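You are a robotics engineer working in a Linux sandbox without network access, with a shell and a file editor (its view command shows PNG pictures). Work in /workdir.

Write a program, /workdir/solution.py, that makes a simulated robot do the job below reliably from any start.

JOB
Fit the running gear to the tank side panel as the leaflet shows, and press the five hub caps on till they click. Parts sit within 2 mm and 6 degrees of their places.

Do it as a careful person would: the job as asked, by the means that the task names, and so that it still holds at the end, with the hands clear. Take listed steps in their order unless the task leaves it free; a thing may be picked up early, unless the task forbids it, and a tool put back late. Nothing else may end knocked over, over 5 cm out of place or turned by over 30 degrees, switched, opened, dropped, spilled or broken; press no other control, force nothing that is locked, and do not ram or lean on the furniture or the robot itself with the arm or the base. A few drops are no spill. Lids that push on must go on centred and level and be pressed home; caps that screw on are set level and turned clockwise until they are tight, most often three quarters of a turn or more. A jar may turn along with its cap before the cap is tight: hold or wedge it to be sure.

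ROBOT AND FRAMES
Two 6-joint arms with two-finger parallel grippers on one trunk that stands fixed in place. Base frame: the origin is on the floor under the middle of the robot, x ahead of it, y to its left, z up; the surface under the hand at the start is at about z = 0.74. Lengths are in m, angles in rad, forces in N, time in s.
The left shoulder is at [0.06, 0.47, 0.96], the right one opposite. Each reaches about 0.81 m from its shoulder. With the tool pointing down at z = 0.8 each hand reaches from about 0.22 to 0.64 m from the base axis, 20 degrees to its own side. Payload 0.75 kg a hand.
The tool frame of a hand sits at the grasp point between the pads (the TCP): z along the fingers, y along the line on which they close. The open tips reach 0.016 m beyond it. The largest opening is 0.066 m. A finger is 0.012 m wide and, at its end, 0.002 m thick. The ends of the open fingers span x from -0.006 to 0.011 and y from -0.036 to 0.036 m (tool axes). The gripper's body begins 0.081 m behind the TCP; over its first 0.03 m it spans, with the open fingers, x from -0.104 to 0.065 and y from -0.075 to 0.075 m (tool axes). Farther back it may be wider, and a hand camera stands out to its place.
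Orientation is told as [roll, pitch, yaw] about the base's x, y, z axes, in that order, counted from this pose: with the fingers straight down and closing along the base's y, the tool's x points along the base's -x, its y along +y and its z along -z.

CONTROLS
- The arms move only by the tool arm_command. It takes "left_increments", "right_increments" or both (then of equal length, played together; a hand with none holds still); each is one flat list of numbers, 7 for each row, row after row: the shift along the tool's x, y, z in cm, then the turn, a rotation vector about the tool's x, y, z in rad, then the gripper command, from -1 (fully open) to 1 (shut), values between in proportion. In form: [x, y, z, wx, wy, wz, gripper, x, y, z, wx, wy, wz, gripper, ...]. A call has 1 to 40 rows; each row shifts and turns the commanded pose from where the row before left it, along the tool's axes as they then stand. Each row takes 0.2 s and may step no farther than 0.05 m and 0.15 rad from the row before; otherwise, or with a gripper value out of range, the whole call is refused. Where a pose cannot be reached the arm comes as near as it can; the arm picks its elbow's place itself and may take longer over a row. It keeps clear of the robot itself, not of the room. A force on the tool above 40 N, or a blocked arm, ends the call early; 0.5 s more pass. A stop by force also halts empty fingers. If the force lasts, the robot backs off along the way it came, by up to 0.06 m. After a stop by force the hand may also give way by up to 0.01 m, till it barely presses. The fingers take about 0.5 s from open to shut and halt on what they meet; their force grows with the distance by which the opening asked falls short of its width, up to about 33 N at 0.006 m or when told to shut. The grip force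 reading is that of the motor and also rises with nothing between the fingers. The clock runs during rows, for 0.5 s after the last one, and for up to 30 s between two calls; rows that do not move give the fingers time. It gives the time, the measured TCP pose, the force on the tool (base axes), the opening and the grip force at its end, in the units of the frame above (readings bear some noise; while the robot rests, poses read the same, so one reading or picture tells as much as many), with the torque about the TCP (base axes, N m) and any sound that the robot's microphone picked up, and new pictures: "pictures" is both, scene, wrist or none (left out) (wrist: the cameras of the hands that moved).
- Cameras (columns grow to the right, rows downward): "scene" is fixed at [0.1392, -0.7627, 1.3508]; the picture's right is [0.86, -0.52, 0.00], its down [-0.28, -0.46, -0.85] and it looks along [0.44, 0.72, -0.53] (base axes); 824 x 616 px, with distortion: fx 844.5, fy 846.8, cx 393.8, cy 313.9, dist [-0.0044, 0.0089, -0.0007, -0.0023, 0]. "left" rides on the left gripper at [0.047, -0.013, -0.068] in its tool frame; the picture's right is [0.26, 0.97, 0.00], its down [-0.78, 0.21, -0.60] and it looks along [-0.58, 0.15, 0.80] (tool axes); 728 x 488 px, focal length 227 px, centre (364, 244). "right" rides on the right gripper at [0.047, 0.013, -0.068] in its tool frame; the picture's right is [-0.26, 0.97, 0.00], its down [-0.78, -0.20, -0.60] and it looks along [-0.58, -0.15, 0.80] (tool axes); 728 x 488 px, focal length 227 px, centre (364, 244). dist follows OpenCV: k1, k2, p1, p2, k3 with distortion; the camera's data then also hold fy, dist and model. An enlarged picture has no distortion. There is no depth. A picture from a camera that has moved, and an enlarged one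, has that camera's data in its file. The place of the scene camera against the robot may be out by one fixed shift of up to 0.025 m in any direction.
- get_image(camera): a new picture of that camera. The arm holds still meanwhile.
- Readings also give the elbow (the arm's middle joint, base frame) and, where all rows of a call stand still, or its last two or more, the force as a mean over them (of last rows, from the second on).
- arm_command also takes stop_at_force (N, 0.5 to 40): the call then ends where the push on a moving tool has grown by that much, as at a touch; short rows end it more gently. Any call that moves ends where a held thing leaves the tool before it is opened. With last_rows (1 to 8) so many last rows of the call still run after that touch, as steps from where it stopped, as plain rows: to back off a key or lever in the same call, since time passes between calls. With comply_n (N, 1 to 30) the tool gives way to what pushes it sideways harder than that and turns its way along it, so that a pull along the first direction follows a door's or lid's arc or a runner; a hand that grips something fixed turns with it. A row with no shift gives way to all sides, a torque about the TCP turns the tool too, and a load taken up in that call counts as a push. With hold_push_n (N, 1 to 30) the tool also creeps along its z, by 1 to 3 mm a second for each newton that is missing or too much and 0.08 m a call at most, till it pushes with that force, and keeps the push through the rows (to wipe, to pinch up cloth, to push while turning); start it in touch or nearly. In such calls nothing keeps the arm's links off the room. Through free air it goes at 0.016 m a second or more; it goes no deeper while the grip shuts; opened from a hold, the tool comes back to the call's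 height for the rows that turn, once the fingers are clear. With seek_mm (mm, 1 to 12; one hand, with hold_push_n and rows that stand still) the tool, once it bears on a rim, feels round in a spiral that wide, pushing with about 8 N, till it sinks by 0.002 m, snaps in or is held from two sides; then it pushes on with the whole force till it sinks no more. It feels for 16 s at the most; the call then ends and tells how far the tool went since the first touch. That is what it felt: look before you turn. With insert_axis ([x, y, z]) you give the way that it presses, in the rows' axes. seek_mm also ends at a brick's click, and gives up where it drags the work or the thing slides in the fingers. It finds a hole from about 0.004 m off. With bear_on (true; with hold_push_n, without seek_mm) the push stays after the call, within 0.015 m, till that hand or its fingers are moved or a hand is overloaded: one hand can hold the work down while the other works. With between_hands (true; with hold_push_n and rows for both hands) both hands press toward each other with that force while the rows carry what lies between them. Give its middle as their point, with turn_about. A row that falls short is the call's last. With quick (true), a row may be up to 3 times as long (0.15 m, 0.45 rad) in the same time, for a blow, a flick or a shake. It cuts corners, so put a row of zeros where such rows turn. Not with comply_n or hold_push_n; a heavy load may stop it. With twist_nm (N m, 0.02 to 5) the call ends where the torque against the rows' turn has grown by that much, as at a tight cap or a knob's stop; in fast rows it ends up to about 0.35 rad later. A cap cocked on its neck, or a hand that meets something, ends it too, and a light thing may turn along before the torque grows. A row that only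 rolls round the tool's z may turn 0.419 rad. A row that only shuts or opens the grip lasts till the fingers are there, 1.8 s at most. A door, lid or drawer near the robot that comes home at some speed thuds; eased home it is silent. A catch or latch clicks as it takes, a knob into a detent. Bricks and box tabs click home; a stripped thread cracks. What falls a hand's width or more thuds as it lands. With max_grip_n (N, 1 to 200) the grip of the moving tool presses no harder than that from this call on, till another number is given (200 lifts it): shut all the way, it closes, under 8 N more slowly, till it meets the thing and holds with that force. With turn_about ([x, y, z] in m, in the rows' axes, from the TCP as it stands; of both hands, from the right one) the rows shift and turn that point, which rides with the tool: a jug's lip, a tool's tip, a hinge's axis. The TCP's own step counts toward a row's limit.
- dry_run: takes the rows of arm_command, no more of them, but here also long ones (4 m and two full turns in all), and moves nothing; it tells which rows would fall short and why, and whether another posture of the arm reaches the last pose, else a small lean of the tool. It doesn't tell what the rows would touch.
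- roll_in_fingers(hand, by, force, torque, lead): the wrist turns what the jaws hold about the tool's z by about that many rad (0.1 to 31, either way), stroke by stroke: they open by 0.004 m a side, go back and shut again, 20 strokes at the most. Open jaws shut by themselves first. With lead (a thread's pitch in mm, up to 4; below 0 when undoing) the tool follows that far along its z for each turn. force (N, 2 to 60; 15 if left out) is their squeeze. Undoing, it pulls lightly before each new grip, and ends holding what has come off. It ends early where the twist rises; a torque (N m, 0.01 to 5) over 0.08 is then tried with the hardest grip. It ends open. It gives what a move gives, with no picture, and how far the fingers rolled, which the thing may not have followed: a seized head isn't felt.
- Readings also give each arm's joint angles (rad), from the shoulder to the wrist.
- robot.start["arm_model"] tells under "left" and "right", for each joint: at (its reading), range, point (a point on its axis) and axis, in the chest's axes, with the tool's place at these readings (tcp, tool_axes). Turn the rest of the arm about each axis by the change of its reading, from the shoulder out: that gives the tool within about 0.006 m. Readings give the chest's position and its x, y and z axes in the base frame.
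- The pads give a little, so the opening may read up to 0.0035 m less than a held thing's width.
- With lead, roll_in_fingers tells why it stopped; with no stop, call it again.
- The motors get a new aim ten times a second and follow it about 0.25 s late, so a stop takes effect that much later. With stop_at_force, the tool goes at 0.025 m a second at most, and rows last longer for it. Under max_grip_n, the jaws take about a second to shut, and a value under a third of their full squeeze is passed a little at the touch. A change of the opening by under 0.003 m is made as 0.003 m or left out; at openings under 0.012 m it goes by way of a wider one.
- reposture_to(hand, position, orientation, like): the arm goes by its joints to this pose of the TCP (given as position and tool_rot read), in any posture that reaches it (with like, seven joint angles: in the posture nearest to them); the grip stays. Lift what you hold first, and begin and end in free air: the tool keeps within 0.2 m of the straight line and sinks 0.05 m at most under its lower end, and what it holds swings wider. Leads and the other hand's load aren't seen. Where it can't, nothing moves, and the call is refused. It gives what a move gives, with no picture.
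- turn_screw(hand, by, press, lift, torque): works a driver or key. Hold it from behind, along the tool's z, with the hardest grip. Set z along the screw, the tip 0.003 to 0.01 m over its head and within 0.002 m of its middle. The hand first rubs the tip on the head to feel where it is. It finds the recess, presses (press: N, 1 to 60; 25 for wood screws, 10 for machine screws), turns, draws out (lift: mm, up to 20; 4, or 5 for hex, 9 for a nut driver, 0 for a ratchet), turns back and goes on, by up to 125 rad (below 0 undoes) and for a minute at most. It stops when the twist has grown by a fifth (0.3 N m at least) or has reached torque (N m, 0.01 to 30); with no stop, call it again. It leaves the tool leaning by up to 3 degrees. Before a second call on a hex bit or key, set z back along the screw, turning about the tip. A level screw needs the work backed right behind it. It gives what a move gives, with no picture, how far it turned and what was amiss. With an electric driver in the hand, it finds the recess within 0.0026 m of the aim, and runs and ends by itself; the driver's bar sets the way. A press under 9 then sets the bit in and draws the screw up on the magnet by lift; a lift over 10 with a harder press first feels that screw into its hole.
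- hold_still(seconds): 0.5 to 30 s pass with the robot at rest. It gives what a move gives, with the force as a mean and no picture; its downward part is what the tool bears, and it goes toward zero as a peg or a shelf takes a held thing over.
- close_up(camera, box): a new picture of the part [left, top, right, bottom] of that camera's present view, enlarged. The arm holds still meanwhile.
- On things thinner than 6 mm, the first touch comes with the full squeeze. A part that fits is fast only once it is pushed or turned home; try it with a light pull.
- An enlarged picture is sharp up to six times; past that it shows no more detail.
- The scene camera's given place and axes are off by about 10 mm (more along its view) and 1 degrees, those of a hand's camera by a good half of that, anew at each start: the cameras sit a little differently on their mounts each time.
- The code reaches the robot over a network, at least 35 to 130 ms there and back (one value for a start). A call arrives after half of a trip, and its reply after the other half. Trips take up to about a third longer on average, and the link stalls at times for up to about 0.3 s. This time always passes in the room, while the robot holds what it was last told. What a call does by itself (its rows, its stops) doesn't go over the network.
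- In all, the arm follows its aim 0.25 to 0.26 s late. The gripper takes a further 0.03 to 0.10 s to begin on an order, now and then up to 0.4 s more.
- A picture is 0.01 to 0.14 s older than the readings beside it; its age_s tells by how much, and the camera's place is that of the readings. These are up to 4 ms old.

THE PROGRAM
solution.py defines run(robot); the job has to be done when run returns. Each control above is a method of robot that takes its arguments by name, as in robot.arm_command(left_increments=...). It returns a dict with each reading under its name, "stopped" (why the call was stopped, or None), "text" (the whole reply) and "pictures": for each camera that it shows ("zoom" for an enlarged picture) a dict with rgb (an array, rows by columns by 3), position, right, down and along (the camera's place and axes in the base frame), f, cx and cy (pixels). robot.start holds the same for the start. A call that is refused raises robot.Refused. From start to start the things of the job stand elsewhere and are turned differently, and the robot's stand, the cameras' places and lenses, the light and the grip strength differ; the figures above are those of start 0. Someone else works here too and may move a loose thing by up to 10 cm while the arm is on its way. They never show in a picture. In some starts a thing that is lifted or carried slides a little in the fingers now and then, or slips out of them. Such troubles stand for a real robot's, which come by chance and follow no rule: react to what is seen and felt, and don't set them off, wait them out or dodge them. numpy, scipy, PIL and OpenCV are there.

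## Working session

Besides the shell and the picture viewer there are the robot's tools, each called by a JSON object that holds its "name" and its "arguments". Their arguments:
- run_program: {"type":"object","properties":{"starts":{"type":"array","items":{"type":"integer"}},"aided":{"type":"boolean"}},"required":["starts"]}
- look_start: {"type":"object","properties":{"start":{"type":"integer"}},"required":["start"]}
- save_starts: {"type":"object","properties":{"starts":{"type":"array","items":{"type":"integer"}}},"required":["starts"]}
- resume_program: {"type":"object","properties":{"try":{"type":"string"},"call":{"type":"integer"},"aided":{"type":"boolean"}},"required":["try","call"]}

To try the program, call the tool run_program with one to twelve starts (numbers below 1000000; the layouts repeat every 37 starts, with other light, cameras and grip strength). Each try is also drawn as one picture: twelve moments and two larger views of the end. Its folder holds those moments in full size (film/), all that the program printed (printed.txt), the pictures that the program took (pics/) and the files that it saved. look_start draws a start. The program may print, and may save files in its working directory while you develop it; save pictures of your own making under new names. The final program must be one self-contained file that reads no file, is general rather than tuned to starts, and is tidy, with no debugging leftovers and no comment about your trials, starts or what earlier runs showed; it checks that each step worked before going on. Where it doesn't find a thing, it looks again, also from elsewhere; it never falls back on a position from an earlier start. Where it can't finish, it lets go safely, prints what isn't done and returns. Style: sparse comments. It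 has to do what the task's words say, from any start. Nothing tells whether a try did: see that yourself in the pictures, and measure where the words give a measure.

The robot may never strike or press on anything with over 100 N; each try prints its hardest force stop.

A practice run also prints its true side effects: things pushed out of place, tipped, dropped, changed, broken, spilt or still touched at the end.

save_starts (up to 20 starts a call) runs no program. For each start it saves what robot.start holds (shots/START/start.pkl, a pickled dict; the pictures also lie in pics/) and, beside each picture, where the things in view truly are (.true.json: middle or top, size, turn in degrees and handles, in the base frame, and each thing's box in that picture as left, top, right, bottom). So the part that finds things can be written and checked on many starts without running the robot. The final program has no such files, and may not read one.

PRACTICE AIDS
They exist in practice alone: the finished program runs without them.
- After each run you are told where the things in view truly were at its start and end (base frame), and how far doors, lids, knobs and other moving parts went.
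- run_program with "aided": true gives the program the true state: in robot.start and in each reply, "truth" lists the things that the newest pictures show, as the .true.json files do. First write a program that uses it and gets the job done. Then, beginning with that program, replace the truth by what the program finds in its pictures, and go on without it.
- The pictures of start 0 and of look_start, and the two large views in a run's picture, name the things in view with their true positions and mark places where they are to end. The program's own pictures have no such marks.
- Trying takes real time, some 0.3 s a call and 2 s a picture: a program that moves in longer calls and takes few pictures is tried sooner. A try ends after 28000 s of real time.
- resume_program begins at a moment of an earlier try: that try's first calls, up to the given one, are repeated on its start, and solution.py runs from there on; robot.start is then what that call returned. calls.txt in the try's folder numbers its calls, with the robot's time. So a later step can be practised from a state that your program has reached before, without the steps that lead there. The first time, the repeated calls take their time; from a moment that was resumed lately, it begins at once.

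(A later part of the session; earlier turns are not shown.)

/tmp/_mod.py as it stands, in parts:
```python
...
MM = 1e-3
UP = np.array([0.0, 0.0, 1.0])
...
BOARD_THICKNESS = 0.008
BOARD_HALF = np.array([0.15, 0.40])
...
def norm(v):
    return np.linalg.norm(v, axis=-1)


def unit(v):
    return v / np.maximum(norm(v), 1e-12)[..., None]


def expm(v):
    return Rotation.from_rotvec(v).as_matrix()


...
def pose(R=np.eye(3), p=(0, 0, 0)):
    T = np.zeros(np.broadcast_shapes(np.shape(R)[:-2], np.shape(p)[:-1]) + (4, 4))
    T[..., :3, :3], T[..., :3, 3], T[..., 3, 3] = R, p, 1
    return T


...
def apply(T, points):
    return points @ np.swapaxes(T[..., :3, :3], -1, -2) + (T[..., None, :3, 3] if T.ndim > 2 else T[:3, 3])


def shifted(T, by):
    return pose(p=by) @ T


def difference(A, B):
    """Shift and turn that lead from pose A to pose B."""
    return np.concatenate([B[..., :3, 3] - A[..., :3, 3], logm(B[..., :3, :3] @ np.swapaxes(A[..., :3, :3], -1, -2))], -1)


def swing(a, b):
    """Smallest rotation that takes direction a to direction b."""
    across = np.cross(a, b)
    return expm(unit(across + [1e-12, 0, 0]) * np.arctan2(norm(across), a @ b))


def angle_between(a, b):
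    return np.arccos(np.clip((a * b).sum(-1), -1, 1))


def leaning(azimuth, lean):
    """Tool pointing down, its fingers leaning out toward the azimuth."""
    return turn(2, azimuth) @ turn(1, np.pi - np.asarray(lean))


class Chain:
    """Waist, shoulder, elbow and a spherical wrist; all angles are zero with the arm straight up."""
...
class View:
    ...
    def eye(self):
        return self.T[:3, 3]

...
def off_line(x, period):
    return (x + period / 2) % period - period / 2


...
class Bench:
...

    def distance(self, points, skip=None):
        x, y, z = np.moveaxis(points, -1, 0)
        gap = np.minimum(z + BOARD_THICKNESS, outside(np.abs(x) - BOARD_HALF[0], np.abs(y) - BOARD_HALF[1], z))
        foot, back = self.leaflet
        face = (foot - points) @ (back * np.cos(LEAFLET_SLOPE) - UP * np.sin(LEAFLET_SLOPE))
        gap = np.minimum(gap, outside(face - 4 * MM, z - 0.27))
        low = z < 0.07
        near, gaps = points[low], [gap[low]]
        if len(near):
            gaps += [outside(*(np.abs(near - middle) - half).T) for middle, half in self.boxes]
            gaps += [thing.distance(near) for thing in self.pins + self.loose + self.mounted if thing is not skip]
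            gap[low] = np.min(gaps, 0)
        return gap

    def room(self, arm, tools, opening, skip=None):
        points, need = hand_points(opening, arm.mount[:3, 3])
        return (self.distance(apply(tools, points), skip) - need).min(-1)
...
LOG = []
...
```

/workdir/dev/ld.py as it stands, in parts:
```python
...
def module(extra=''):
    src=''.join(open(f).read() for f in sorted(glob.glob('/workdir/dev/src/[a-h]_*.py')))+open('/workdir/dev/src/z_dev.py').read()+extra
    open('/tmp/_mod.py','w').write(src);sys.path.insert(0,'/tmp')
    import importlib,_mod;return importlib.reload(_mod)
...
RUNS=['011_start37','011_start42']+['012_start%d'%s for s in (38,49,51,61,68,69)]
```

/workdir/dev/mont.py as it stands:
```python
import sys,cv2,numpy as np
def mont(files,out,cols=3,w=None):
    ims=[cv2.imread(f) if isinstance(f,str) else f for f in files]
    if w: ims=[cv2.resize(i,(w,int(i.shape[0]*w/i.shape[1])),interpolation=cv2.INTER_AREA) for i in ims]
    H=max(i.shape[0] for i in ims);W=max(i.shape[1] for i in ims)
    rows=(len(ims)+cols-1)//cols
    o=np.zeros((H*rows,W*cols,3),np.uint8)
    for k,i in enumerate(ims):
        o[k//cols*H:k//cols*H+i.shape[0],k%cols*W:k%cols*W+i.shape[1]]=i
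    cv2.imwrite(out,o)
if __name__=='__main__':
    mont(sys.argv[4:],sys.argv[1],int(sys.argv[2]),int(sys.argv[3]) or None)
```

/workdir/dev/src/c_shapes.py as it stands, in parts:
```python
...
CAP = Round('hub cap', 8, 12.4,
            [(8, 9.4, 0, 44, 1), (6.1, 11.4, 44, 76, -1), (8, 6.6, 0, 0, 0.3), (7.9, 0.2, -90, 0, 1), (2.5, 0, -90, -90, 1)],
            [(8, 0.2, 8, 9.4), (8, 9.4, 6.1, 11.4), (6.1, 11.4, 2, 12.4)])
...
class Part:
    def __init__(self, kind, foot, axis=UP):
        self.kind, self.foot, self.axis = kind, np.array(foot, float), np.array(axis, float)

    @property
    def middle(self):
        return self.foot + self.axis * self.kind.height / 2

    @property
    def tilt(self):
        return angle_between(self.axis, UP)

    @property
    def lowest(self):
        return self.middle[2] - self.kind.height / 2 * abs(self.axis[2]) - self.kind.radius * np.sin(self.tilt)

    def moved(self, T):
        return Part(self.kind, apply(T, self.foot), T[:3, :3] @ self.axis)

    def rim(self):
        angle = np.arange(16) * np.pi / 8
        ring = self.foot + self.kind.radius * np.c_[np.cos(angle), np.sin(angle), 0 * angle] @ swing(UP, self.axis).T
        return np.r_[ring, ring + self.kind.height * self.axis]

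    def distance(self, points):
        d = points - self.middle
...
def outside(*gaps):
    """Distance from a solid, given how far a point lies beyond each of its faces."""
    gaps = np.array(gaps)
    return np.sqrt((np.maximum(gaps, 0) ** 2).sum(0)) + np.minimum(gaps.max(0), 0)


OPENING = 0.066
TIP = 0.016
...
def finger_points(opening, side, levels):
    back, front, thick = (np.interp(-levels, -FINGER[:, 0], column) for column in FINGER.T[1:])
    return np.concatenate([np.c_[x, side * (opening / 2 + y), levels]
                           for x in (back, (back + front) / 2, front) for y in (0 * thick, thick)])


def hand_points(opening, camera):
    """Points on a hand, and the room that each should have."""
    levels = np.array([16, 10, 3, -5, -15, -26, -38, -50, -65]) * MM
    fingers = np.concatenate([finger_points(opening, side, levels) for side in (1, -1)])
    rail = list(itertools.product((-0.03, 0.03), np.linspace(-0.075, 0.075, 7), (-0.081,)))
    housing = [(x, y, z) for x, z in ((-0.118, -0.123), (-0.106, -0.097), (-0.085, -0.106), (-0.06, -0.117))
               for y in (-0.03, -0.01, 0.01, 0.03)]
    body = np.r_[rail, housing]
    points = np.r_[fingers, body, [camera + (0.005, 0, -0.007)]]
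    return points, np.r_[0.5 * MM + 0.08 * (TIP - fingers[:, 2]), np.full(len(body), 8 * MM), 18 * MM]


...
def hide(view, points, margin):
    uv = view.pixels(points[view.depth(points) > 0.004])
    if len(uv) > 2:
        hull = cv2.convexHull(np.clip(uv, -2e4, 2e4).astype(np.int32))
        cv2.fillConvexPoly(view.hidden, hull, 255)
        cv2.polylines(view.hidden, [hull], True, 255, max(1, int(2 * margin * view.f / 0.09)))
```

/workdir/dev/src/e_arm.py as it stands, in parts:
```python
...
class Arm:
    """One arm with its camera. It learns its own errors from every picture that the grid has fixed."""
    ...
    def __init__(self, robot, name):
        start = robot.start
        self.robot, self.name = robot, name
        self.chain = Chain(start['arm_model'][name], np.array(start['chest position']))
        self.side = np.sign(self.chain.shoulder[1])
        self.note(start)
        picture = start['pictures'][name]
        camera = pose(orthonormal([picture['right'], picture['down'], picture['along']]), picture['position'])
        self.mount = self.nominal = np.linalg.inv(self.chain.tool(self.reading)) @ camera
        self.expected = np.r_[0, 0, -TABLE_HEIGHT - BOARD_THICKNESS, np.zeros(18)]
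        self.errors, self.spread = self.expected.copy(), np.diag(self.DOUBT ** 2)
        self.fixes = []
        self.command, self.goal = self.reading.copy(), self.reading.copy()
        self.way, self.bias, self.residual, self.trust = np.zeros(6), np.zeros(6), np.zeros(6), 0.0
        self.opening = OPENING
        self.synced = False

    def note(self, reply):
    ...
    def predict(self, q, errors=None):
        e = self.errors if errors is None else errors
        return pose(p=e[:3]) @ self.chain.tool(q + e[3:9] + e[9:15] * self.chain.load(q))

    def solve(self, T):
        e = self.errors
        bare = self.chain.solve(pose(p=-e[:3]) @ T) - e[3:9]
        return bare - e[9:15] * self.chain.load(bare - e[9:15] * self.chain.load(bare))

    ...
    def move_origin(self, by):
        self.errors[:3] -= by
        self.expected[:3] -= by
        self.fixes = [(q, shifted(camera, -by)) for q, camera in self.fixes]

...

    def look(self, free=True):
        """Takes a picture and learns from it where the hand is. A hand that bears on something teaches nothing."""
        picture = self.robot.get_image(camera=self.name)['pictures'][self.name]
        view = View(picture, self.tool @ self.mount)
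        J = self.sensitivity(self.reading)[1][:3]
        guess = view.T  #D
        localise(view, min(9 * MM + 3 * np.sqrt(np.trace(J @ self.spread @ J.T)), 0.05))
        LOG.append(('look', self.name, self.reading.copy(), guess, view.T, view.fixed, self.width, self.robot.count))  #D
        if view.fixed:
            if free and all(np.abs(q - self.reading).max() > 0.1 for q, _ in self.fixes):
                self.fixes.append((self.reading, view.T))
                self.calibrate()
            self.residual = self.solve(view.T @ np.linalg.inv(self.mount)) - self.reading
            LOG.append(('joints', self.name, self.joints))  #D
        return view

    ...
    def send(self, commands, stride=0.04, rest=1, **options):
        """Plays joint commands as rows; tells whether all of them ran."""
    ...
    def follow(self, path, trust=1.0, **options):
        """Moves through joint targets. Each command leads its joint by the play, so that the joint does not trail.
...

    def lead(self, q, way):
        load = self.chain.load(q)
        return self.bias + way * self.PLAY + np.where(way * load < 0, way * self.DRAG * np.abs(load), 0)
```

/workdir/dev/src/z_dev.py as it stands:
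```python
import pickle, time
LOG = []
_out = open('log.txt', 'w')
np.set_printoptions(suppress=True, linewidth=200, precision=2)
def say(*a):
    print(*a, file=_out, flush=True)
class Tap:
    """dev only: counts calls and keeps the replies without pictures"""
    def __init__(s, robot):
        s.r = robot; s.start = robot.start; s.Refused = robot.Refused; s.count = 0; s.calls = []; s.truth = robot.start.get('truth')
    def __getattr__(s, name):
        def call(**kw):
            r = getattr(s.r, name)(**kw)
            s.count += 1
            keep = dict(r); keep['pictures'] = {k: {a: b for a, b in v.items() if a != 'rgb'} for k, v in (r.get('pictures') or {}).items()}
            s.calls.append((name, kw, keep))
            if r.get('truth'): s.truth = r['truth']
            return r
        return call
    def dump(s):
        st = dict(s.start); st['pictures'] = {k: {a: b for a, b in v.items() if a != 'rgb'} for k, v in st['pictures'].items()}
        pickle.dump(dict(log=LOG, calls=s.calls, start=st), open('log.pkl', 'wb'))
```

View /tmp/m.png

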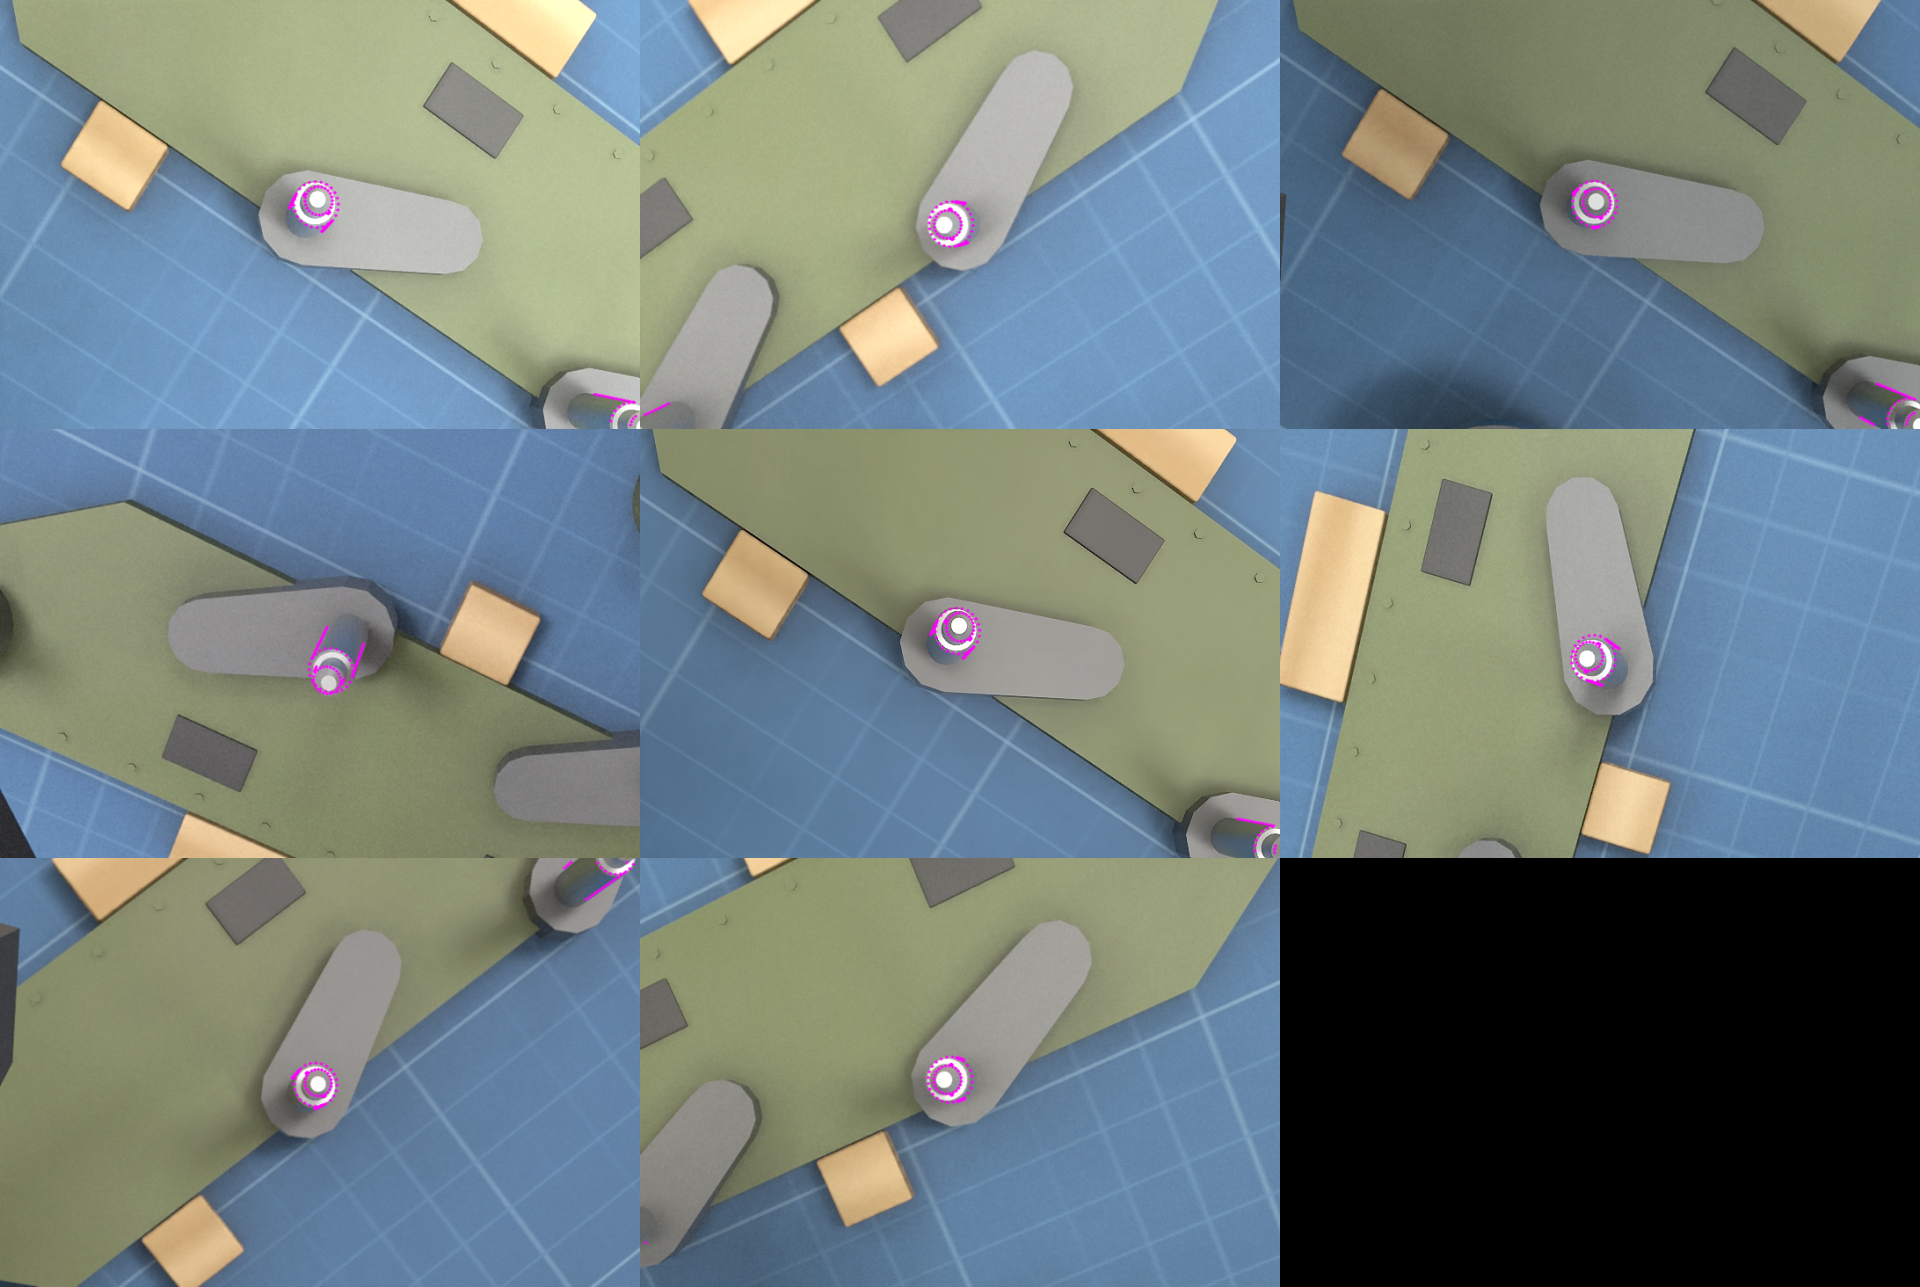

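```bash
cd /workdir/dev
python - <<'E'
s=open('src/c_shapes.py').read()
s=s.replace('''    def moved(self, T):
        return Part(self.kind, apply(T, self.foot), T[:3, :3] @ self.axis)
''','''    def moved(self, T):
        return Part(self.kind, apply(T, self.foot), T[:3, :3] @ self.axis)

    def raised(self, by):
        return Part(self.kind, self.foot + by * UP, self.axis)

    def become(self, other):
        self.kind, self.foot, self.axis = other.kind, other.foot, other.axis
''')
s=s.replace('''    points = np.r_[fingers, body, [camera + (0.005, 0, -0.007)]]
    return points, np.r_[0.5 * MM + 0.08 * (TIP - fingers[:, 2]), np.full(len(body), 8 * MM), 18 * MM]''','''    points = np.r_[fingers, body, [camera + (0.005, 0, -0.007), (0, 0, -0.14), (0, 0, -0.2)]]
    return points, np.r_[0.5 * MM + 0.08 * (TIP - fingers[:, 2]), np.full(len(body), 8 * MM), 0.018, 0.05, 0.05]''')
open('src/c_shapes.py','w').write(s)

s=open('src/e_arm.py').read()
s=s.replace("""        self.opening = OPENING
        self.synced = False
""","""        self.opening, self.held, self.heard = OPENING, None, ''
        self.synced = False
""")
s=s.replace('''    def look(self, free=True):''','''    @property
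    def load(self):
        """The held part, in the tool's frame."""
        return self.held.moved(self.mount)

    def mask(self, view):
        tool = view.T @ np.linalg.inv(self.mount)
        for side in (1, -1):
            if self.held is None or side * self.mount[1, 3] > self.width / 2:
                hide(view, apply(tool, finger_points(self.width, side, np.linspace(-0.081, TIP, 20))), 1 * MM if self.held else 2.5 * MM)
        return view

    def look(self, free=True):''')
s=s.replace('''            LOG.append(('joints', self.name, self.joints))  #D
        return view''','''        return self.mask(view)''')
s=s.replace('''self.robot.count))  #D
        return zoom''','''self.robot.count))  #D
        return self.mask(zoom)''')
s=s.replace('''    def lead(self, q, way):''','''    def line(self, goal, trust=0.5, **options):
        start = self.predict(self.goal)
        step = difference(start, goal)
        shares = np.linspace(0, 1, int(norm(step[:3]) / 0.02) + 2)[1:, None]
        return self.follow(list(self.solve(pose(expm(shares * step[3:]) @ start[:3, :3], start[:3, 3] + shares * step[:3]))),
                           trust, **options)

    def grip(self, opening):
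        self.opening = min(opening, OPENING)
        self.send([], rest=3)

    def lead(self, q, way):''')
open('src/e_arm.py','w').write(s)
E
cat > src/f_bench.py <<'E'


# ---------------------------------------------------------------- the bench, and planning on it

PITCH_STEP = np.radians(6)
PITCHES = np.arange(60) * PITCH_STEP
LEANS = np.arange(-8, 9) * PITCH_STEP
STANCES = leaning(np.radians(np.arange(0, 360, 10.0))[:, None], LEANS)
LEAFLET_SLOPE = np.radians(20)
CARRY_HEIGHT = 0.058


def strain(q, stretch=0.38):
    """How awkward a posture is; infinite where the arm cannot be trusted to hold it."""
    waist, lift, elbow, roll, pitch, spin = np.moveaxis(np.abs(q), -1, 0)
    able = (elbow > stretch) & (elbow < 2.5) & (lift < 1.36) & (waist < 1.6) & (roll < 1.9) & (pitch > 0.3) & (pitch < 2.05) & (spin < 2.9)
    cost = 0.3 * roll + 0.35 * spin + 2.5 * np.maximum(0.8 - elbow, 0) + 2.5 * np.maximum(0.6 - pitch, 0) + np.maximum(pitch - 1.7, 0)
    return np.where(able, cost, np.inf)


def floor_at(point):
    return 0.0 if np.all(np.abs(point[:2]) < BOARD_HALF) else -BOARD_THICKNESS


def grasps(part, shallow=0.0):
    """Tool poses that would grip a part across its diameter, by azimuth and lean, and the way up from them."""
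    kind = part.kind
    if abs(part.axis[2]) < 0.64:
        up = unit(UP - part.axis * part.axis[2])
        frame, stances, depth = np.c_[part.axis, np.cross(up, part.axis), up], STANCES[::len(STANCES) // 2], 5.5 * MM
    else:
        up = part.axis * np.sign(part.axis[2])
        frame, stances, depth = swing(UP, up), STANCES, kind.height / 2 - (3.5 if kind.height > 0.015 else 2.3) * MM
    tips = np.c_[3 * MM * (1 + np.clip(LEANS / 0.5, -1, 1)), 0 * LEANS, TIP + 0 * LEANS]
    return pose(frame, part.middle - (depth - shallow) * up) @ stances @ pose(p=-tips), up


def pitch_of(axis):
    """How far the fingers lean against a part's axis, which is given in the tool's frame."""
    return np.arctan2(-axis[..., 0], -axis[..., 2])


def pitch_index(pitch):
    return np.rint(pitch / PITCH_STEP).astype(int) % len(PITCHES)


def wide(kind):
    return min(2 * kind.radius + 0.016, OPENING)


def ajar(kind):
    return 2 * kind.radius + 0.012


class Bench:
    """What is known to stand on the table."""

    def __init__(self):
        self.leaflet = np.array([BOARD_HALF[0], 0, -BOARD_THICKNESS]), np.array([1.0, 0, 0])
        self.boxes = [(np.eye(4), np.r_[BOARD_HALF + 0.06, 0.045])]
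        self.pins, self.loose, self.mounted = [], [], []

    def distance(self, points, skip=None):
        x, y, z = np.moveaxis(points, -1, 0)
        gap = np.minimum(z + BOARD_THICKNESS, outside(np.abs(x) - BOARD_HALF[0], np.abs(y) - BOARD_HALF[1], z))
        foot, back = self.leaflet
        face = (foot - points) @ (back * np.cos(LEAFLET_SLOPE) - UP * np.sin(LEAFLET_SLOPE))
        gap = np.minimum(gap, outside(face - 4 * MM, z - 0.27))
        low = z < 0.08
        near, gaps = points[low], [gap[low]]
        if len(near):
            least, most = near.min(0) - 0.06, near.max(0) + 0.06
            gaps += [outside(*(np.abs(apply(np.linalg.inv(frame), near)) - half).T) for frame, half in self.boxes]
            gaps += [thing.distance(near) for thing in self.pins + self.loose + self.mounted
                     if thing is not skip and np.all((thing.middle > least) & (thing.middle < most))]
            gap[low] = np.min(gaps, 0)
        return gap

    def room(self, arm, tools, opening, skip=None, laden=False):
        points, need = hand_points(opening, arm.mount[:3, 3])
        if laden:
            points = np.r_[points, arm.load.rim(), [arm.load.foot]]
            need = np.pad(need, (0, len(points) - len(need)))
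        return (self.distance(apply(tools, points), skip) - need).min(-1)

    def rate(self, arm, tools, opening, skip=None, up=UP, rise=0.05, extra=0.0):
        """Cost of each tool pose, which the hand is to reach in a straight line."""
        cost = extra + np.maximum(strain(arm.solve(tools)), strain(arm.solve(shifted(tools, rise * up)), 0.3))
        able = np.isfinite(cost)
        if able.any():
            room = np.minimum(*(self.room(arm, shifted(tools[able], height * up), opening, skip) for height in (0, 0.012)))
            cost[able] += np.where(room < -0.5 * MM, np.inf, 2 * np.exp(-np.maximum(room, 0) / (2 * MM)))
        return cost + 0.8 * angle_between(tools[..., :3, 2], -UP) ** 2

    def route(self, arm, goal):
        """Joint targets that lead to the goal, arched as far as is needed to stay clear."""
        t = np.linspace(0, 1, 13)[:, None]
        line = arm.goal + t * (goal - arm.goal)
        paths = [line + np.sin(np.pi * t) * np.array([0, -lift, fold, 0, 0, 0])
                 for lift, fold in ((0, 0), (0.03, 0.01), (0.06, 0.03), (0.15, 0.15), (0.3, 0.4), (0.5, 0.6))]
        rooms = np.array([self.room(arm, arm.predict(path), arm.width, laden=bool(arm.held)) for path in paths])
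        wanted = min(0.02, rooms[0, 0], rooms[0, -1]) - 2 * MM
        return list(paths[np.argmax(np.minimum(rooms.min(1), wanted))][1:])

    def vantage(self, arms, point, distance, slant=UP):
        """The arm and tool pose from which a point shows just above the gap between the fingers."""
        choices = []
        for arm in arms:
            camera = arm.mount[:3, 3]
            sight = camera + distance * unit(np.array([0.012, 0, TIP]) - camera)
            tools = shifted(STANCES, point).reshape(-1, 4, 4) @ pose(p=-sight)
            cost = strain(arm.solve(tools)) + 2 * angle_between(tools[:, :3, :3] @ unit(camera - sight), slant)
            able = np.isfinite(cost)
            cost[able] += np.where(self.room(arm, tools[able], OPENING) < 0.008, np.inf, 0)
            choices.append((cost.min(), arm, tools[cost.argmin()]))
        cost, arm, tool = min(choices, key=lambda choice: choice[0])
        return (arm, tool) if np.isfinite(cost) else (None, None)


class Plan:
    """What it costs to get a part to its seat, for each hand and each pitch at which it may hold the part.

    A part that cannot go there at once is set down on the mat, turned by a multiple of a quarter turn, and taken anew.
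    """
    RELAY = 2.5
    TURNS = np.arange(4) * np.pi / 2

    def __init__(self, bench, arms, part, seat):
        self.bench, self.arms, self.part, self.spots = bench, arms, part, None
        self.direct = {arm: np.full(len(PITCHES), np.inf) for arm in arms}
        for arm in arms:
            self.direct[arm][pitch_index(LEANS)] = 1.5 * bench.rate(arm, grasps(seat)[0], ajar(part.kind), part).min(0)
        self.onward = dict(self.direct)

    def toppling(self, pitch):
        """Cost of letting go of a part that still has to fall into its rest, by turn and lean."""
        tilt = off_line(np.asarray(pitch)[..., None, None] - self.TURNS[:, None] - LEANS, 2 * np.pi)
        limit = np.radians([32 if self.part.kind is CAP else 13, 13, 13, 13])[:, None]
        return np.where(np.abs(tilt) < limit, 3 * (tilt / limit) ** 2, np.inf)

    def add_relays(self):
        if self.spots is not None:
            return
        kind = self.part.kind
        spots = np.array(list(itertools.product(np.arange(-0.105, 0.12, 0.05), np.arange(-0.35, 0.36, 0.05), (0,))))
        free = np.min([self.bench.distance(spots + (0, 0, height), self.part, floor=False) for height in (0.004, 0.02)], 0) - kind.radius
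        self.spots, crowding = spots[free > 0.015], np.exp(-free[free > 0.015] / 0.03)
        self.table = {arm: np.array([self.bench.rate(arm, grasps(Part(kind, spot))[0], wide(kind), self.part) + cost
                                     for spot, cost in zip(self.spots, crowding)]) for arm in self.arms}
        half = len(STANCES) // 2
        for _ in range(4):
            taken = np.min([[(self.table[arm] + self.onward[arm][pitch_index(LEANS + angle)]).min(2) for angle in self.TURNS]
                            for arm in self.arms], 0)
            taken[::2] = taken[::2].min(2, keepdims=True)
            taken[1::2] = np.minimum(taken[1::2], np.roll(taken[::-2], half, 2))
            self.resting = taken[..., None] + self.RELAY
            for arm in self.arms:
                put = (self.table[arm] + self.resting).min((1, 2))
                self.onward[arm] = np.minimum(self.direct[arm], (put + self.toppling(PITCHES)).min((1, 2)))

    def grasp(self):
        """The cost, arm, tool pose and way up of the best grasp."""
        choices = []
        for arm, shallow in itertools.product(self.arms, (0, 0.25 * self.part.kind.height)):
            tools, up = grasps(self.part, shallow)
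            tools = tools.reshape(-1, 4, 4)
            onward = self.onward[arm][pitch_index(pitch_of(self.part.axis @ tools[:, :3, :3]))]
            cost = self.bench.rate(arm, tools, wide(self.part.kind), self.part, up, extra=onward + 1.5 * (shallow > 0))
            choices.append((cost.min(), arm, tools[cost.argmin()], up))
        best = min(choices, key=lambda choice: choice[0])
        if best[0] > min(cost.min() for cost in self.direct.values()) + self.RELAY + 4 and self.spots is None:
            self.add_relays()
            return self.grasp()
        return best

    def relay(self, arm):
        """The cost of going by way of the mat, and the tool pose that sets the held part down there."""
        self.add_relays()
        cost = self.table[arm] + self.resting + self.toppling(pitch_of(arm.load.axis))[:, None, None]
        if not np.isfinite(cost.min()):
            cost = self.table[arm] + np.abs(off_line(pitch_of(arm.load.axis) - self.TURNS[:, None] - LEANS, 2 * np.pi))[:, None, None] * 50
        _, spot, azimuth, lean = np.unravel_index(cost.argmin(), cost.shape)
        stance = STANCES[azimuth, lean]
        part = arm.load.moved(stance)
        tips = apply(stance, finger_points(arm.width, 1, np.array([TIP])))[:, 2].min()
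        return cost.min(), shifted(stance, self.spots[spot] - np.r_[part.middle[:2], min(part.lowest, tips - 0.5 * MM)])
E
python - <<'E'
s=open('/workdir/dev/src/f_bench.py').read()
s=s.replace('''    def distance(self, points, skip=None):
        x, y, z = np.moveaxis(points, -1, 0)
        gap = np.minimum(z + BOARD_THICKNESS, outside(np.abs(x) - BOARD_HALF[0], np.abs(y) - BOARD_HALF[1], z))
        foot, back = self.leaflet
        face = (foot - points) @ (back * np.cos(LEAFLET_SLOPE) - UP * np.sin(LEAFLET_SLOPE))
        gap = np.minimum(gap, outside(face - 4 * MM, z - 0.27))
        low = z < 0.08
        near, gaps = points[low], [gap[low]]
        if len(near):
            least, most = near.min(0) - 0.06, near.max(0) + 0.06
            gaps += [outside(*(np.abs(apply(np.linalg.inv(frame), near)) - half).T) for frame, half in self.boxes]
            gaps += [thing.distance(near) for thing in self.pins + self.loose + self.mounted
                     if thing is not skip and np.all((thing.middle > least) & (thing.middle < most))]
            gap[low] = np.min(gaps, 0)
        return gap
''','''    def from_things(self, points, skip):
        least, most = points.min(0) - 0.06, points.max(0) + 0.06
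        gaps = [outside(*(np.abs(apply(np.linalg.inv(frame), points)) - half).T) for frame, half in self.boxes]
        gaps += [thing.distance(points) for thing in self.pins + self.loose + self.mounted
                 if thing is not skip and np.all((thing.middle > least) & (thing.middle < most))]
        return np.min(gaps, 0)

    def distance(self, points, skip=None):
        x, y, z = np.moveaxis(points, -1, 0)
        gap = np.minimum(z + BOARD_THICKNESS, outside(np.abs(x) - BOARD_HALF[0], np.abs(y) - BOARD_HALF[1], z))
        foot, back = self.leaflet
        face = (foot - points) @ (back * np.cos(LEAFLET_SLOPE) - UP * np.sin(LEAFLET_SLOPE))
        gap = np.minimum(gap, outside(face - 4 * MM, z - 0.27))
        low = z < 0.08
        if low.any():
            gap[low] = np.minimum(gap[low], self.from_things(points[low], skip))
        return gap
''')
s=s.replace("free = np.min([self.bench.distance(spots + (0, 0, height), self.part, floor=False) for height in (0.004, 0.02)], 0) - kind.radius","free = self.bench.from_things(spots + 0.005 * UP, self.part) - kind.radius")
open('/workdir/dev/src/f_bench.py','w').write(s)
E
cat > t16.py <<'E'
from ld import *
import time
S=module()
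K={'final':S.COVER,'drive':S.DRIVE,'small':S.IDLER,'rubber-tyred':S.RUBBER,'steel-rimmed':S.STEEL,'hub':S.CAP}
PINS=[(S.DRIVE_PIN,80.6,168.7)]+[(S.AXLE,56.4,y) for y in(116.3,62.3,8,-56.2,-112.2)]+[(S.IDLER_PIN,80.8,-168.7)]
class R: pass
for n in map(int,sys.argv[1:]):
    r=R();r.start=pickle.load(open('/workdir/shots/%d/start.pkl'%n,'rb'))
    T0=json.load(open(glob.glob('/workdir/shots/%d/pics/*scene.true.json'%n)[0]))
    T0=T0 if isinstance(T0,list) else T0['things']
    b=np.array([t for t in T0 if 'board' in t['name']][0]['centre'])*[1,1,0]
    arms=[S.Arm(r,k) for k in('left','right')]
    for a in arms:a.move_origin(b)
    B=S.Bench();B.leaflet=(np.array([.195,0,-.008]),np.array([1.,0,0]))
    B.boxes=[(S.pose(p=(.076,0,0)),np.array([.034,.203,.005])),(S.pose(p=(.064,0,0)),np.array([.016,.135,.009]))]
    B.pins=[S.Part(k,(x/1e3,y/1e3,0)) for k,x,y in PINS]
    for t in T0:
        k=K.get(t['name'].split()[0])
        if not k: continue
        p=np.array(t['centre'])-b-[0,0,.748];tl=np.radians(t['tilt'])
        e=np.abs(p[:2])-S.BOARD_HALF;i=e.argmax();o=np.eye(3)[i]*np.sign(p[i])
        if t['tilt']>60:o=np.array([np.cos(n),np.sin(n),0])
        ax=S.UP*np.cos(tl)+o*np.sin(tl)
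        B.loose.append(S.Part(k,p-ax*k.height/2,ax))
    steps=[(S.COVER,0,4),(S.DRIVE,0,14),(S.IDLER,6,11),(S.RUBBER,1,9),(S.RUBBER,5,9),(S.STEEL,2,9),(S.STEEL,3,9),(S.STEEL,4,9)]+[(S.CAP,i,31) for i in range(1,6)]
    out=[];t0=time.time()
    for k,i,z in steps:
        seat=S.Part(k,B.pins[i].foot+[0,0,z/1e3]);best=None
        c=[p for p in B.loose if p.kind is k]
        if not c: continue
        p=min(c,key=lambda p:S.norm(p.foot-seat.foot))
        P=S.Plan(B,arms,p,seat);cost,arm,tool,up=P.grasp()
        ph=S.pitch_of(p.axis@tool[:3,:3]);j=S.pitch_index(ph)
        out.append('%s%s%.0f%s'%(k.name[0],arm.name[0].upper(),cost,'' if P.direct[arm][j]<=P.onward[arm][j] else '*')+('(%d)'%np.degrees(p.tilt) if p.tilt>.1 else ''))
        B.loose.remove(p);B.mounted.append(seat)
    print(n,b[:2],' '.join(out),'%.0fs'%(time.time()-t0),flush=True)
E
(python t16.py $(seq 0 2 36) > /tmp/a.txt 2>&1 &  python t16.py $(seq 1 2 35) > /tmp/b.txt 2>&1; wait); cat /tmp/a.txt /tmp/b.txt
```

```text
0 [0.48 0.  ] fL4 dL5(14) iR1 rL2 rR2(17) sL2 sL4 sR3 hL4 hL7 hLinf(90) hR7(90) hL8* 9s
2 [0.48 0.  ] fL4 dL3(18) iR1 rL2(12) rR2 sL3 sL4 sR3 hL4 hL4 hL5 hL7 hL8* 5s
4 [ 0.43 -0.05] fL4 dL3 iR1(24) rL2 rR1 sL2 sL3(15) sR1 hL6 hR5 hR4 hR3 hR4 2s
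6 [0.54 0.1 ] fL4 dL1 iR3 rL2 rR5 sL2 sL3 sR7* hL3 hL5 hL5 hL6 hL8 4s
8 [0.48 0.05] fL5 dL2 iR2 rL2(10) rR3 sL2 sR6 sL4 hL6 hLinf hL5 hL15*(180) hL8 9s
10 [ 0.48 -0.05] fL4(18) dR5* iR1 rLinf rR1 sL4 sR2(12) sL7* hL4 hL6 hR5 hR4 hR3 9s
12 [ 0.43 -0.05] fL5(14) dL1 iR1 rL1 rR1 sL3 sR2 sL5*(11) hL16*(90) hR5 hR4 hR3 hL6* 13s
14 [ 0.43 -0.05] fL7(27) dL1 iR1 rL1 rR1 sL3 sR3 sL5* hL4 hL5 hR4 hR4(44) hLinf*(90) 10s
16 [0.43 0.05] fL3 dL4 iR1 rL1(12) rR1 sL1 sL2 sR3 hL2 hL4 hR6 hL5 hL7(90) 2s
18 [ 0.39 -0.05] fL3 dL1 iR1 rL1 rR1 sL2 sL3 sR1 hL4 hR4 hL17*(180) hR2 hR3 6s
20 [0.43 0.  ] fL3 dR5* iR1 rL1 rR2(12) sL2 sR3 sR2 hL6 hL3 hR5 hR4 hR3 5s
22 [0.48 0.  ] fL4 dL4 iR1 rL2 rR2 sL2 sL4 sR2(12) hL4 hL4 hL6 hR4 hR4 2s
24 [ 0.54 -0.05] fL6 dR6* iR2 rL5 rR2(10) sR6 sL8*(12) sR3 hL5 hLinf hL9 hR5 hR7 9s
26 [0.43 0.05] fL3 dL1 iR1 rL1 rR1 sL1 sL2 sR3 hL5 hL5 hL4 hL5 hL6 2s
28 [ 0.43 -0.05] fL5 dL1(18) iR1 rL1 rR1 sL3 sL4 sR1(15) hR7 hL5 hR4 hR3 hL6* 6s
30 [0.43 0.  ] fL3 dL1 iR1 rL3 rR1 sL2 sL3 sR2 hL2 hL6 hR16*(180) hL6 hL7 6s
32 [0.48 0.1 ] fL3 dL1 iR2 rL1(11) rR3 sL2(12) sL2 sR6* hL4 hL3 hL4 hL17*(180) hL6 9s
34 [ 0.43 -0.05] fL4 dL1(21) iR1 rL1 rR1 sL3 sR2(18) sL5* hL3 hLinf hR4 hR3 hR2 9s
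36 [0.48 0.  ] fL4 dR5* iR1 rL3 rR2 sL2 sR4 sL7* hL4 hL5 hR6 hR5 hL8* 10s
1 [0.48 0.  ] fL4 dL2 iR1 rL2 rR2 sL3 sL4 sR2(14) hL4 hL5 hR16*(180) hR5 hL8* 9s
3 [ 0.43 -0.05] fL4 dR4* iR1 rL1 rR1 sL3 sR2 sL5* hR6 hR5 hR4 hR3 hR3 9s
5 [ 0.43 -0.05] fL4 dL4 iR1 rL1 rR1 sL2 sR2 sR1 hL3 hL5 hLinf(37) hR17*(180) hL6* 14s
7 [0.43 0.  ] fL3(22) dR6* iR1 rL1 rR1 sL2 sL3(12) sR2 hL2 hL5 hL4 hR4 hL7 4s
9 [ 0.54 -0.05] fL6 dR6* iR1 rL5 rR2(15) sR9 sR4 sL7* hL5 hL7 hR6 hR8 hR4 6s
11 [0.54 0.05] fL5 dL1 iR2 rL3 rR4 sL3(18) sL4 sLinf hL4 hL5 hL5 hR8 hL10* 5s
13 [0.43 0.05] fL3 dL1 iR1 rL1 rR1 sL1 sL3 sR3 hL3 hL3 hL4 hR5 hL6 2s
15 [ 0.43 -0.05] fL4 dR5* iR1 rR4 rR1 sL3 sR2 sL5* hLinf*(180) hR5 hR4 hR3 hR2 12s
17 [0.48 0.  ] fL4 dL4 iR1 rL2 rR2 sL3 sL3(11) sR3 hL4 hL4 hL5 hL7 hL8* 5s
19 [0.54 0.05] fL5 dL2(17) iR2 rL3 rR3 sL3(12) sL5 sLinf(18) hL9 hLinf hL6 hR7 hR6 7s
21 [ 0.43 -0.05] fL4 dL2 iR1(25) rR4 rR1 sL3 sR2 sL5*(11) hL4 hL4 hR4 hL8 hL6* 9s
23 [ 0.48 -0.05] fL8 dR5* iR1 rL3 rR1(10) sL3 sR3 sR2 hL4 hLinf hR5 hR4 hR7 8s
25 [0.43 0.05] fL4 dR5* iR1 rL1 rR1 sL1 sR4 sL3 hL2 hLinf hL6 hR4 hR4 8s
27 [0.43 0.05] fL3 dL5(21) iR3(19) rL1 rR1 sL1 sR4 sL3 hL5 hL3 hL6 hR5 hL6 2s
29 [0.43 0.05] fL3 dL2 iR1 rL1 rR1 sL1 sL2(18) sR3 hL2 hL4 hL4 hR5 hL6 2s
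31 [0.48 0.2 ] fL3 dL1 iR4 rL1(10) rR6* sL2 sL1 sL4 hL2 hL2 hL3 hL6 hL5 5s
33 [0.43 0.  ] fL3 dR5* iR1 rL1 rR1 sL2(15) sR3 sL4 hL2 hL5 hR5 hR4 hL15*(180) 8s
35 [0.43 0.05] fL3 dL1 iR1 rL1(14) rR2 sL1 sR4 sL3 hL3 hL3 hL6 hL5 2s
```

```bash
cd /workdir/dev; python - <<'E'
s=open('t16.py').read()
s=s.replace("        B.loose.remove(p)","""        if not np.isfinite(cost):
            tools,up=S.grasps(p);tools=tools.reshape(-1,4,4);msg=''
            for a in arms:
                st=np.isfinite(np.maximum(S.strain(a.solve(tools)),S.strain(a.solve(S.shifted(tools,.05*up)),.3)));msg+=' %s able %d room %.1f'%(a.name,st.sum(),B.room(a,tools[st],S.wide(k),p).max()*1e3 if st.any() else 0)
            print('   ',n,b[:2],k.name,p.middle*1e3,p.axis,msg,'near',sorted(round(S.norm(q.middle-p.middle)*1e3) for q in B.loose)[1:2])
        B.loose.remove(p)""").replace("    print(n,b[:2],' '.join(out)","    0 and print(n,b[:2],' '.join(out)")
open('t16b.py','w').write(s)
E
(python t16b.py 0 8 10 14 24 34 > /tmp/a.txt 2>&1 &  python t16b.py 5 11 15 19 23 25 > /tmp/b.txt 2>&1; wait); cat /tmp/a.txt /tmp/b.txt; python - <<'E'
import json,glob
for n in (0,8,10,14,24,34,5,11,15,19,23,25):
    T0=json.load(open(glob.glob('/workdir/shots/%d/pics/*scene.true.json'%n)[0]));T0=T0 if isinstance(T0,list) else T0['things']
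    print(n,[(t['name'],t['centre'],t['size'],t['yaw']) for t in T0 if 'leaf' in t['name'] or 'instr' in t['name']])
E
```

```text
    0 [0.48 0.  ] hub cap [165. -76.   0.] [1. 0. 0.]  left able 0 room 0.0 right able 0 room 0.0 near [334]
    8 [0.48 0.05] hub cap [126. -23.   6.] [0. 0. 1.]  left able 13 room -2.3 right able 0 room 0.0 near [238]
    10 [ 0.48 -0.05] rubber-tyred wheel [144.  73.  11.] [0. 0. 1.]  left able 4 room -7.6 right able 0 room 0.0 near [213]
    14 [ 0.43 -0.05] hub cap [-164.  201.    0.] [0.14 0.99 0.  ]  left able 34 room -4.2 right able 6 room -4.2 near []
    24 [ 0.54 -0.05] hub cap [141. -39.   6.] [0. 0. 1.]  left able 0 room 0.0 right able 3 room -9.1 near [304]
    34 [ 0.43 -0.05] hub cap [160.  12.  -2.] [0. 0. 1.]  left able 0 room 0.0 right able 32 room -1.8 near [151]
    5 [ 0.43 -0.05] hub cap [158. -50.   1.] [0.6 0.  0.8]  left able 0 room 0.0 right able 0 room 0.0 near [64]
    11 [0.54 0.05] steel-rimmed wheel [ -41. -302.   11.] [0. 0. 1.]  left able 0 room 0.0 right able 472 room 3.0 near [204]
    15 [ 0.43 -0.05] hub cap [180.  35.  -2.] [-0.  0. -1.]  left able 0 room 0.0 right able 3 room -3.9 near [220]
    19 [0.54 0.05] steel-rimmed wheel [   8. -403.   10.] [ 0.   -0.33  0.95]  left able 0 room 0.0 right able 456 room 6.1 near [195]
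    19 [0.54 0.05] hub cap [ 131. -125.    6.] [0. 0. 1.]  left able 0 room 0.0 right able 2 room -13.1 near [161]
    23 [ 0.48 -0.05] hub cap [160. -46.  -2.] [0. 0. 1.]  left able 0 room 0.0 right able 24 room -1.8 near [298]
    25 [0.43 0.05] hub cap [159. -51.  -2.] [0. 0. 1.]  left able 7 room -7.9 right able 10 room -7.3 near [167]
0 []
8 []
10 []
14 [('wheels leaflet', [0.744, -0.055, 0.873], [0.42, 0.193, 0.265], -83.0)]
24 []
34 [('wheels leaflet', [0.755, -0.011, 0.873], [0.42, 0.193, 0.265], -98.0)]
5 [('wheels leaflet', [0.752, -0.046, 0.873], [0.42, 0.193, 0.265], -89.0)]
11 []
15 []
19 []
23 []
25 []
```

```bash
cd /workdir/dev; python - <<'E'
from ld import *
S=module()
st=pickle.load(open('/workdir/shots/0/start.pkl','rb'))
m=st['arm_model']['right'];ch=S.Chain(m,np.array(st['chest position']))
print(m['range'],ch.zero,ch.sign,ch.links)
for R in RUNS:
    d=load(R)
    for e in d['log']:
        if e[0]=='cal':print(R,e[1],e[2][3:9]*57.3,e[2][9:15]*57.3)
print(ch.load(np.array([.5,1.35,.5,0,.5,0])))
E
```

```text
[[-3.05433, 3.05433], [-1.81514, 1.22173], [0.0, 0.0], [0.03491, 3.10669], [-3.05433, 3.05433], [-1.8326, 2.19911], [-3.05433, 3.05433]] [ 0.   0.2 -0.2 -0.  -0.   0. ] [1. 1. 1. 1. 1. 1.] [0.31 0.3  0.2 ]
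011_start37 left [-0.52 -0.42 -0.16  1.74 -2.85  2.29] [0.   0.24 0.16 0.05 0.2  0.  ]
011_start37 right [ 0.2   0.12 -0.76 -0.62  2.01  0.46] [ 0.    0.27 -0.33  0.08  0.36  0.  ]
011_start42 left [-0.72 -0.04 -0.23  1.69 -1.53  0.96] [ 0.    0.25 -0.59 -0.6   0.47  0.  ]
011_start42 right [-0.87 -0.94  0.97  3.56  0.18 -1.26] [ 0.    0.52 -2.4  -0.82  0.03  0.  ]
012_start38 left [ 0.11 -0.28 -0.17 -0.2  -0.7   2.1 ] [0.   0.21 0.33 0.2  0.03 0.  ]
012_start38 right [ 0.78 -0.09 -0.51 -2.3  -1.97  0.64] [ 0.    0.19 -0.78 -0.57 -1.09  0.  ]
012_start49 left [ 0.13 -0.02  0.4  -0.56  2.34  1.35] [ 0.    0.21 -1.27 -0.43  0.    0.  ]
012_start49 right [-0.63 -0.93  1.11  3.01  2.23  0.22] [ 0.    0.35 -1.19 -0.91  0.6   0.  ]
012_start51 left [-0.67 -0.9   0.35  2.48  0.52 -1.77] [ 0.    0.71 -0.49  0.2   0.76  0.  ]
012_start51 right [ 1.47  0.3   0.02 -4.2  -1.63  0.46] [ 0.   -0.03 -1.29 -0.8  -0.06  0.  ]
012_start61 left [ 0.84 -0.43  0.68 -2.6  -1.56  0.27] [ 0.    0.19 -0.76 -0.14 -0.16  0.  ]
012_start61 right [-1.05 -0.42  0.08  3.71 -1.07 -1.15] [ 0.    0.31 -1.22 -0.32 -0.4   0.  ]
012_start68 left [ 0.29 -0.19  0.15 -1.17  0.32 -1.29] [ 0.    0.08 -0.22 -0.29  1.24  0.  ]
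012_start68 right [ 0.07 -0.1  -0.25 -0.11 -0.36 -3.1 ] [ 0.    0.02  0.09 -0.09  0.9   0.  ]
012_start69 left [ 0.05 -0.19 -0.36 -0.41  0.15  1.01] [ 0.    0.22 -0.54 -0.36  1.09  0.  ]
012_start69 right [-0.86 -0.67  0.2   3.16 -1.94  0.39] [ 0.    0.27  0.53  0.84 -0.13  0.  ]
[ 0.    1.25  0.5  -0.    0.07 -0.  ]
```

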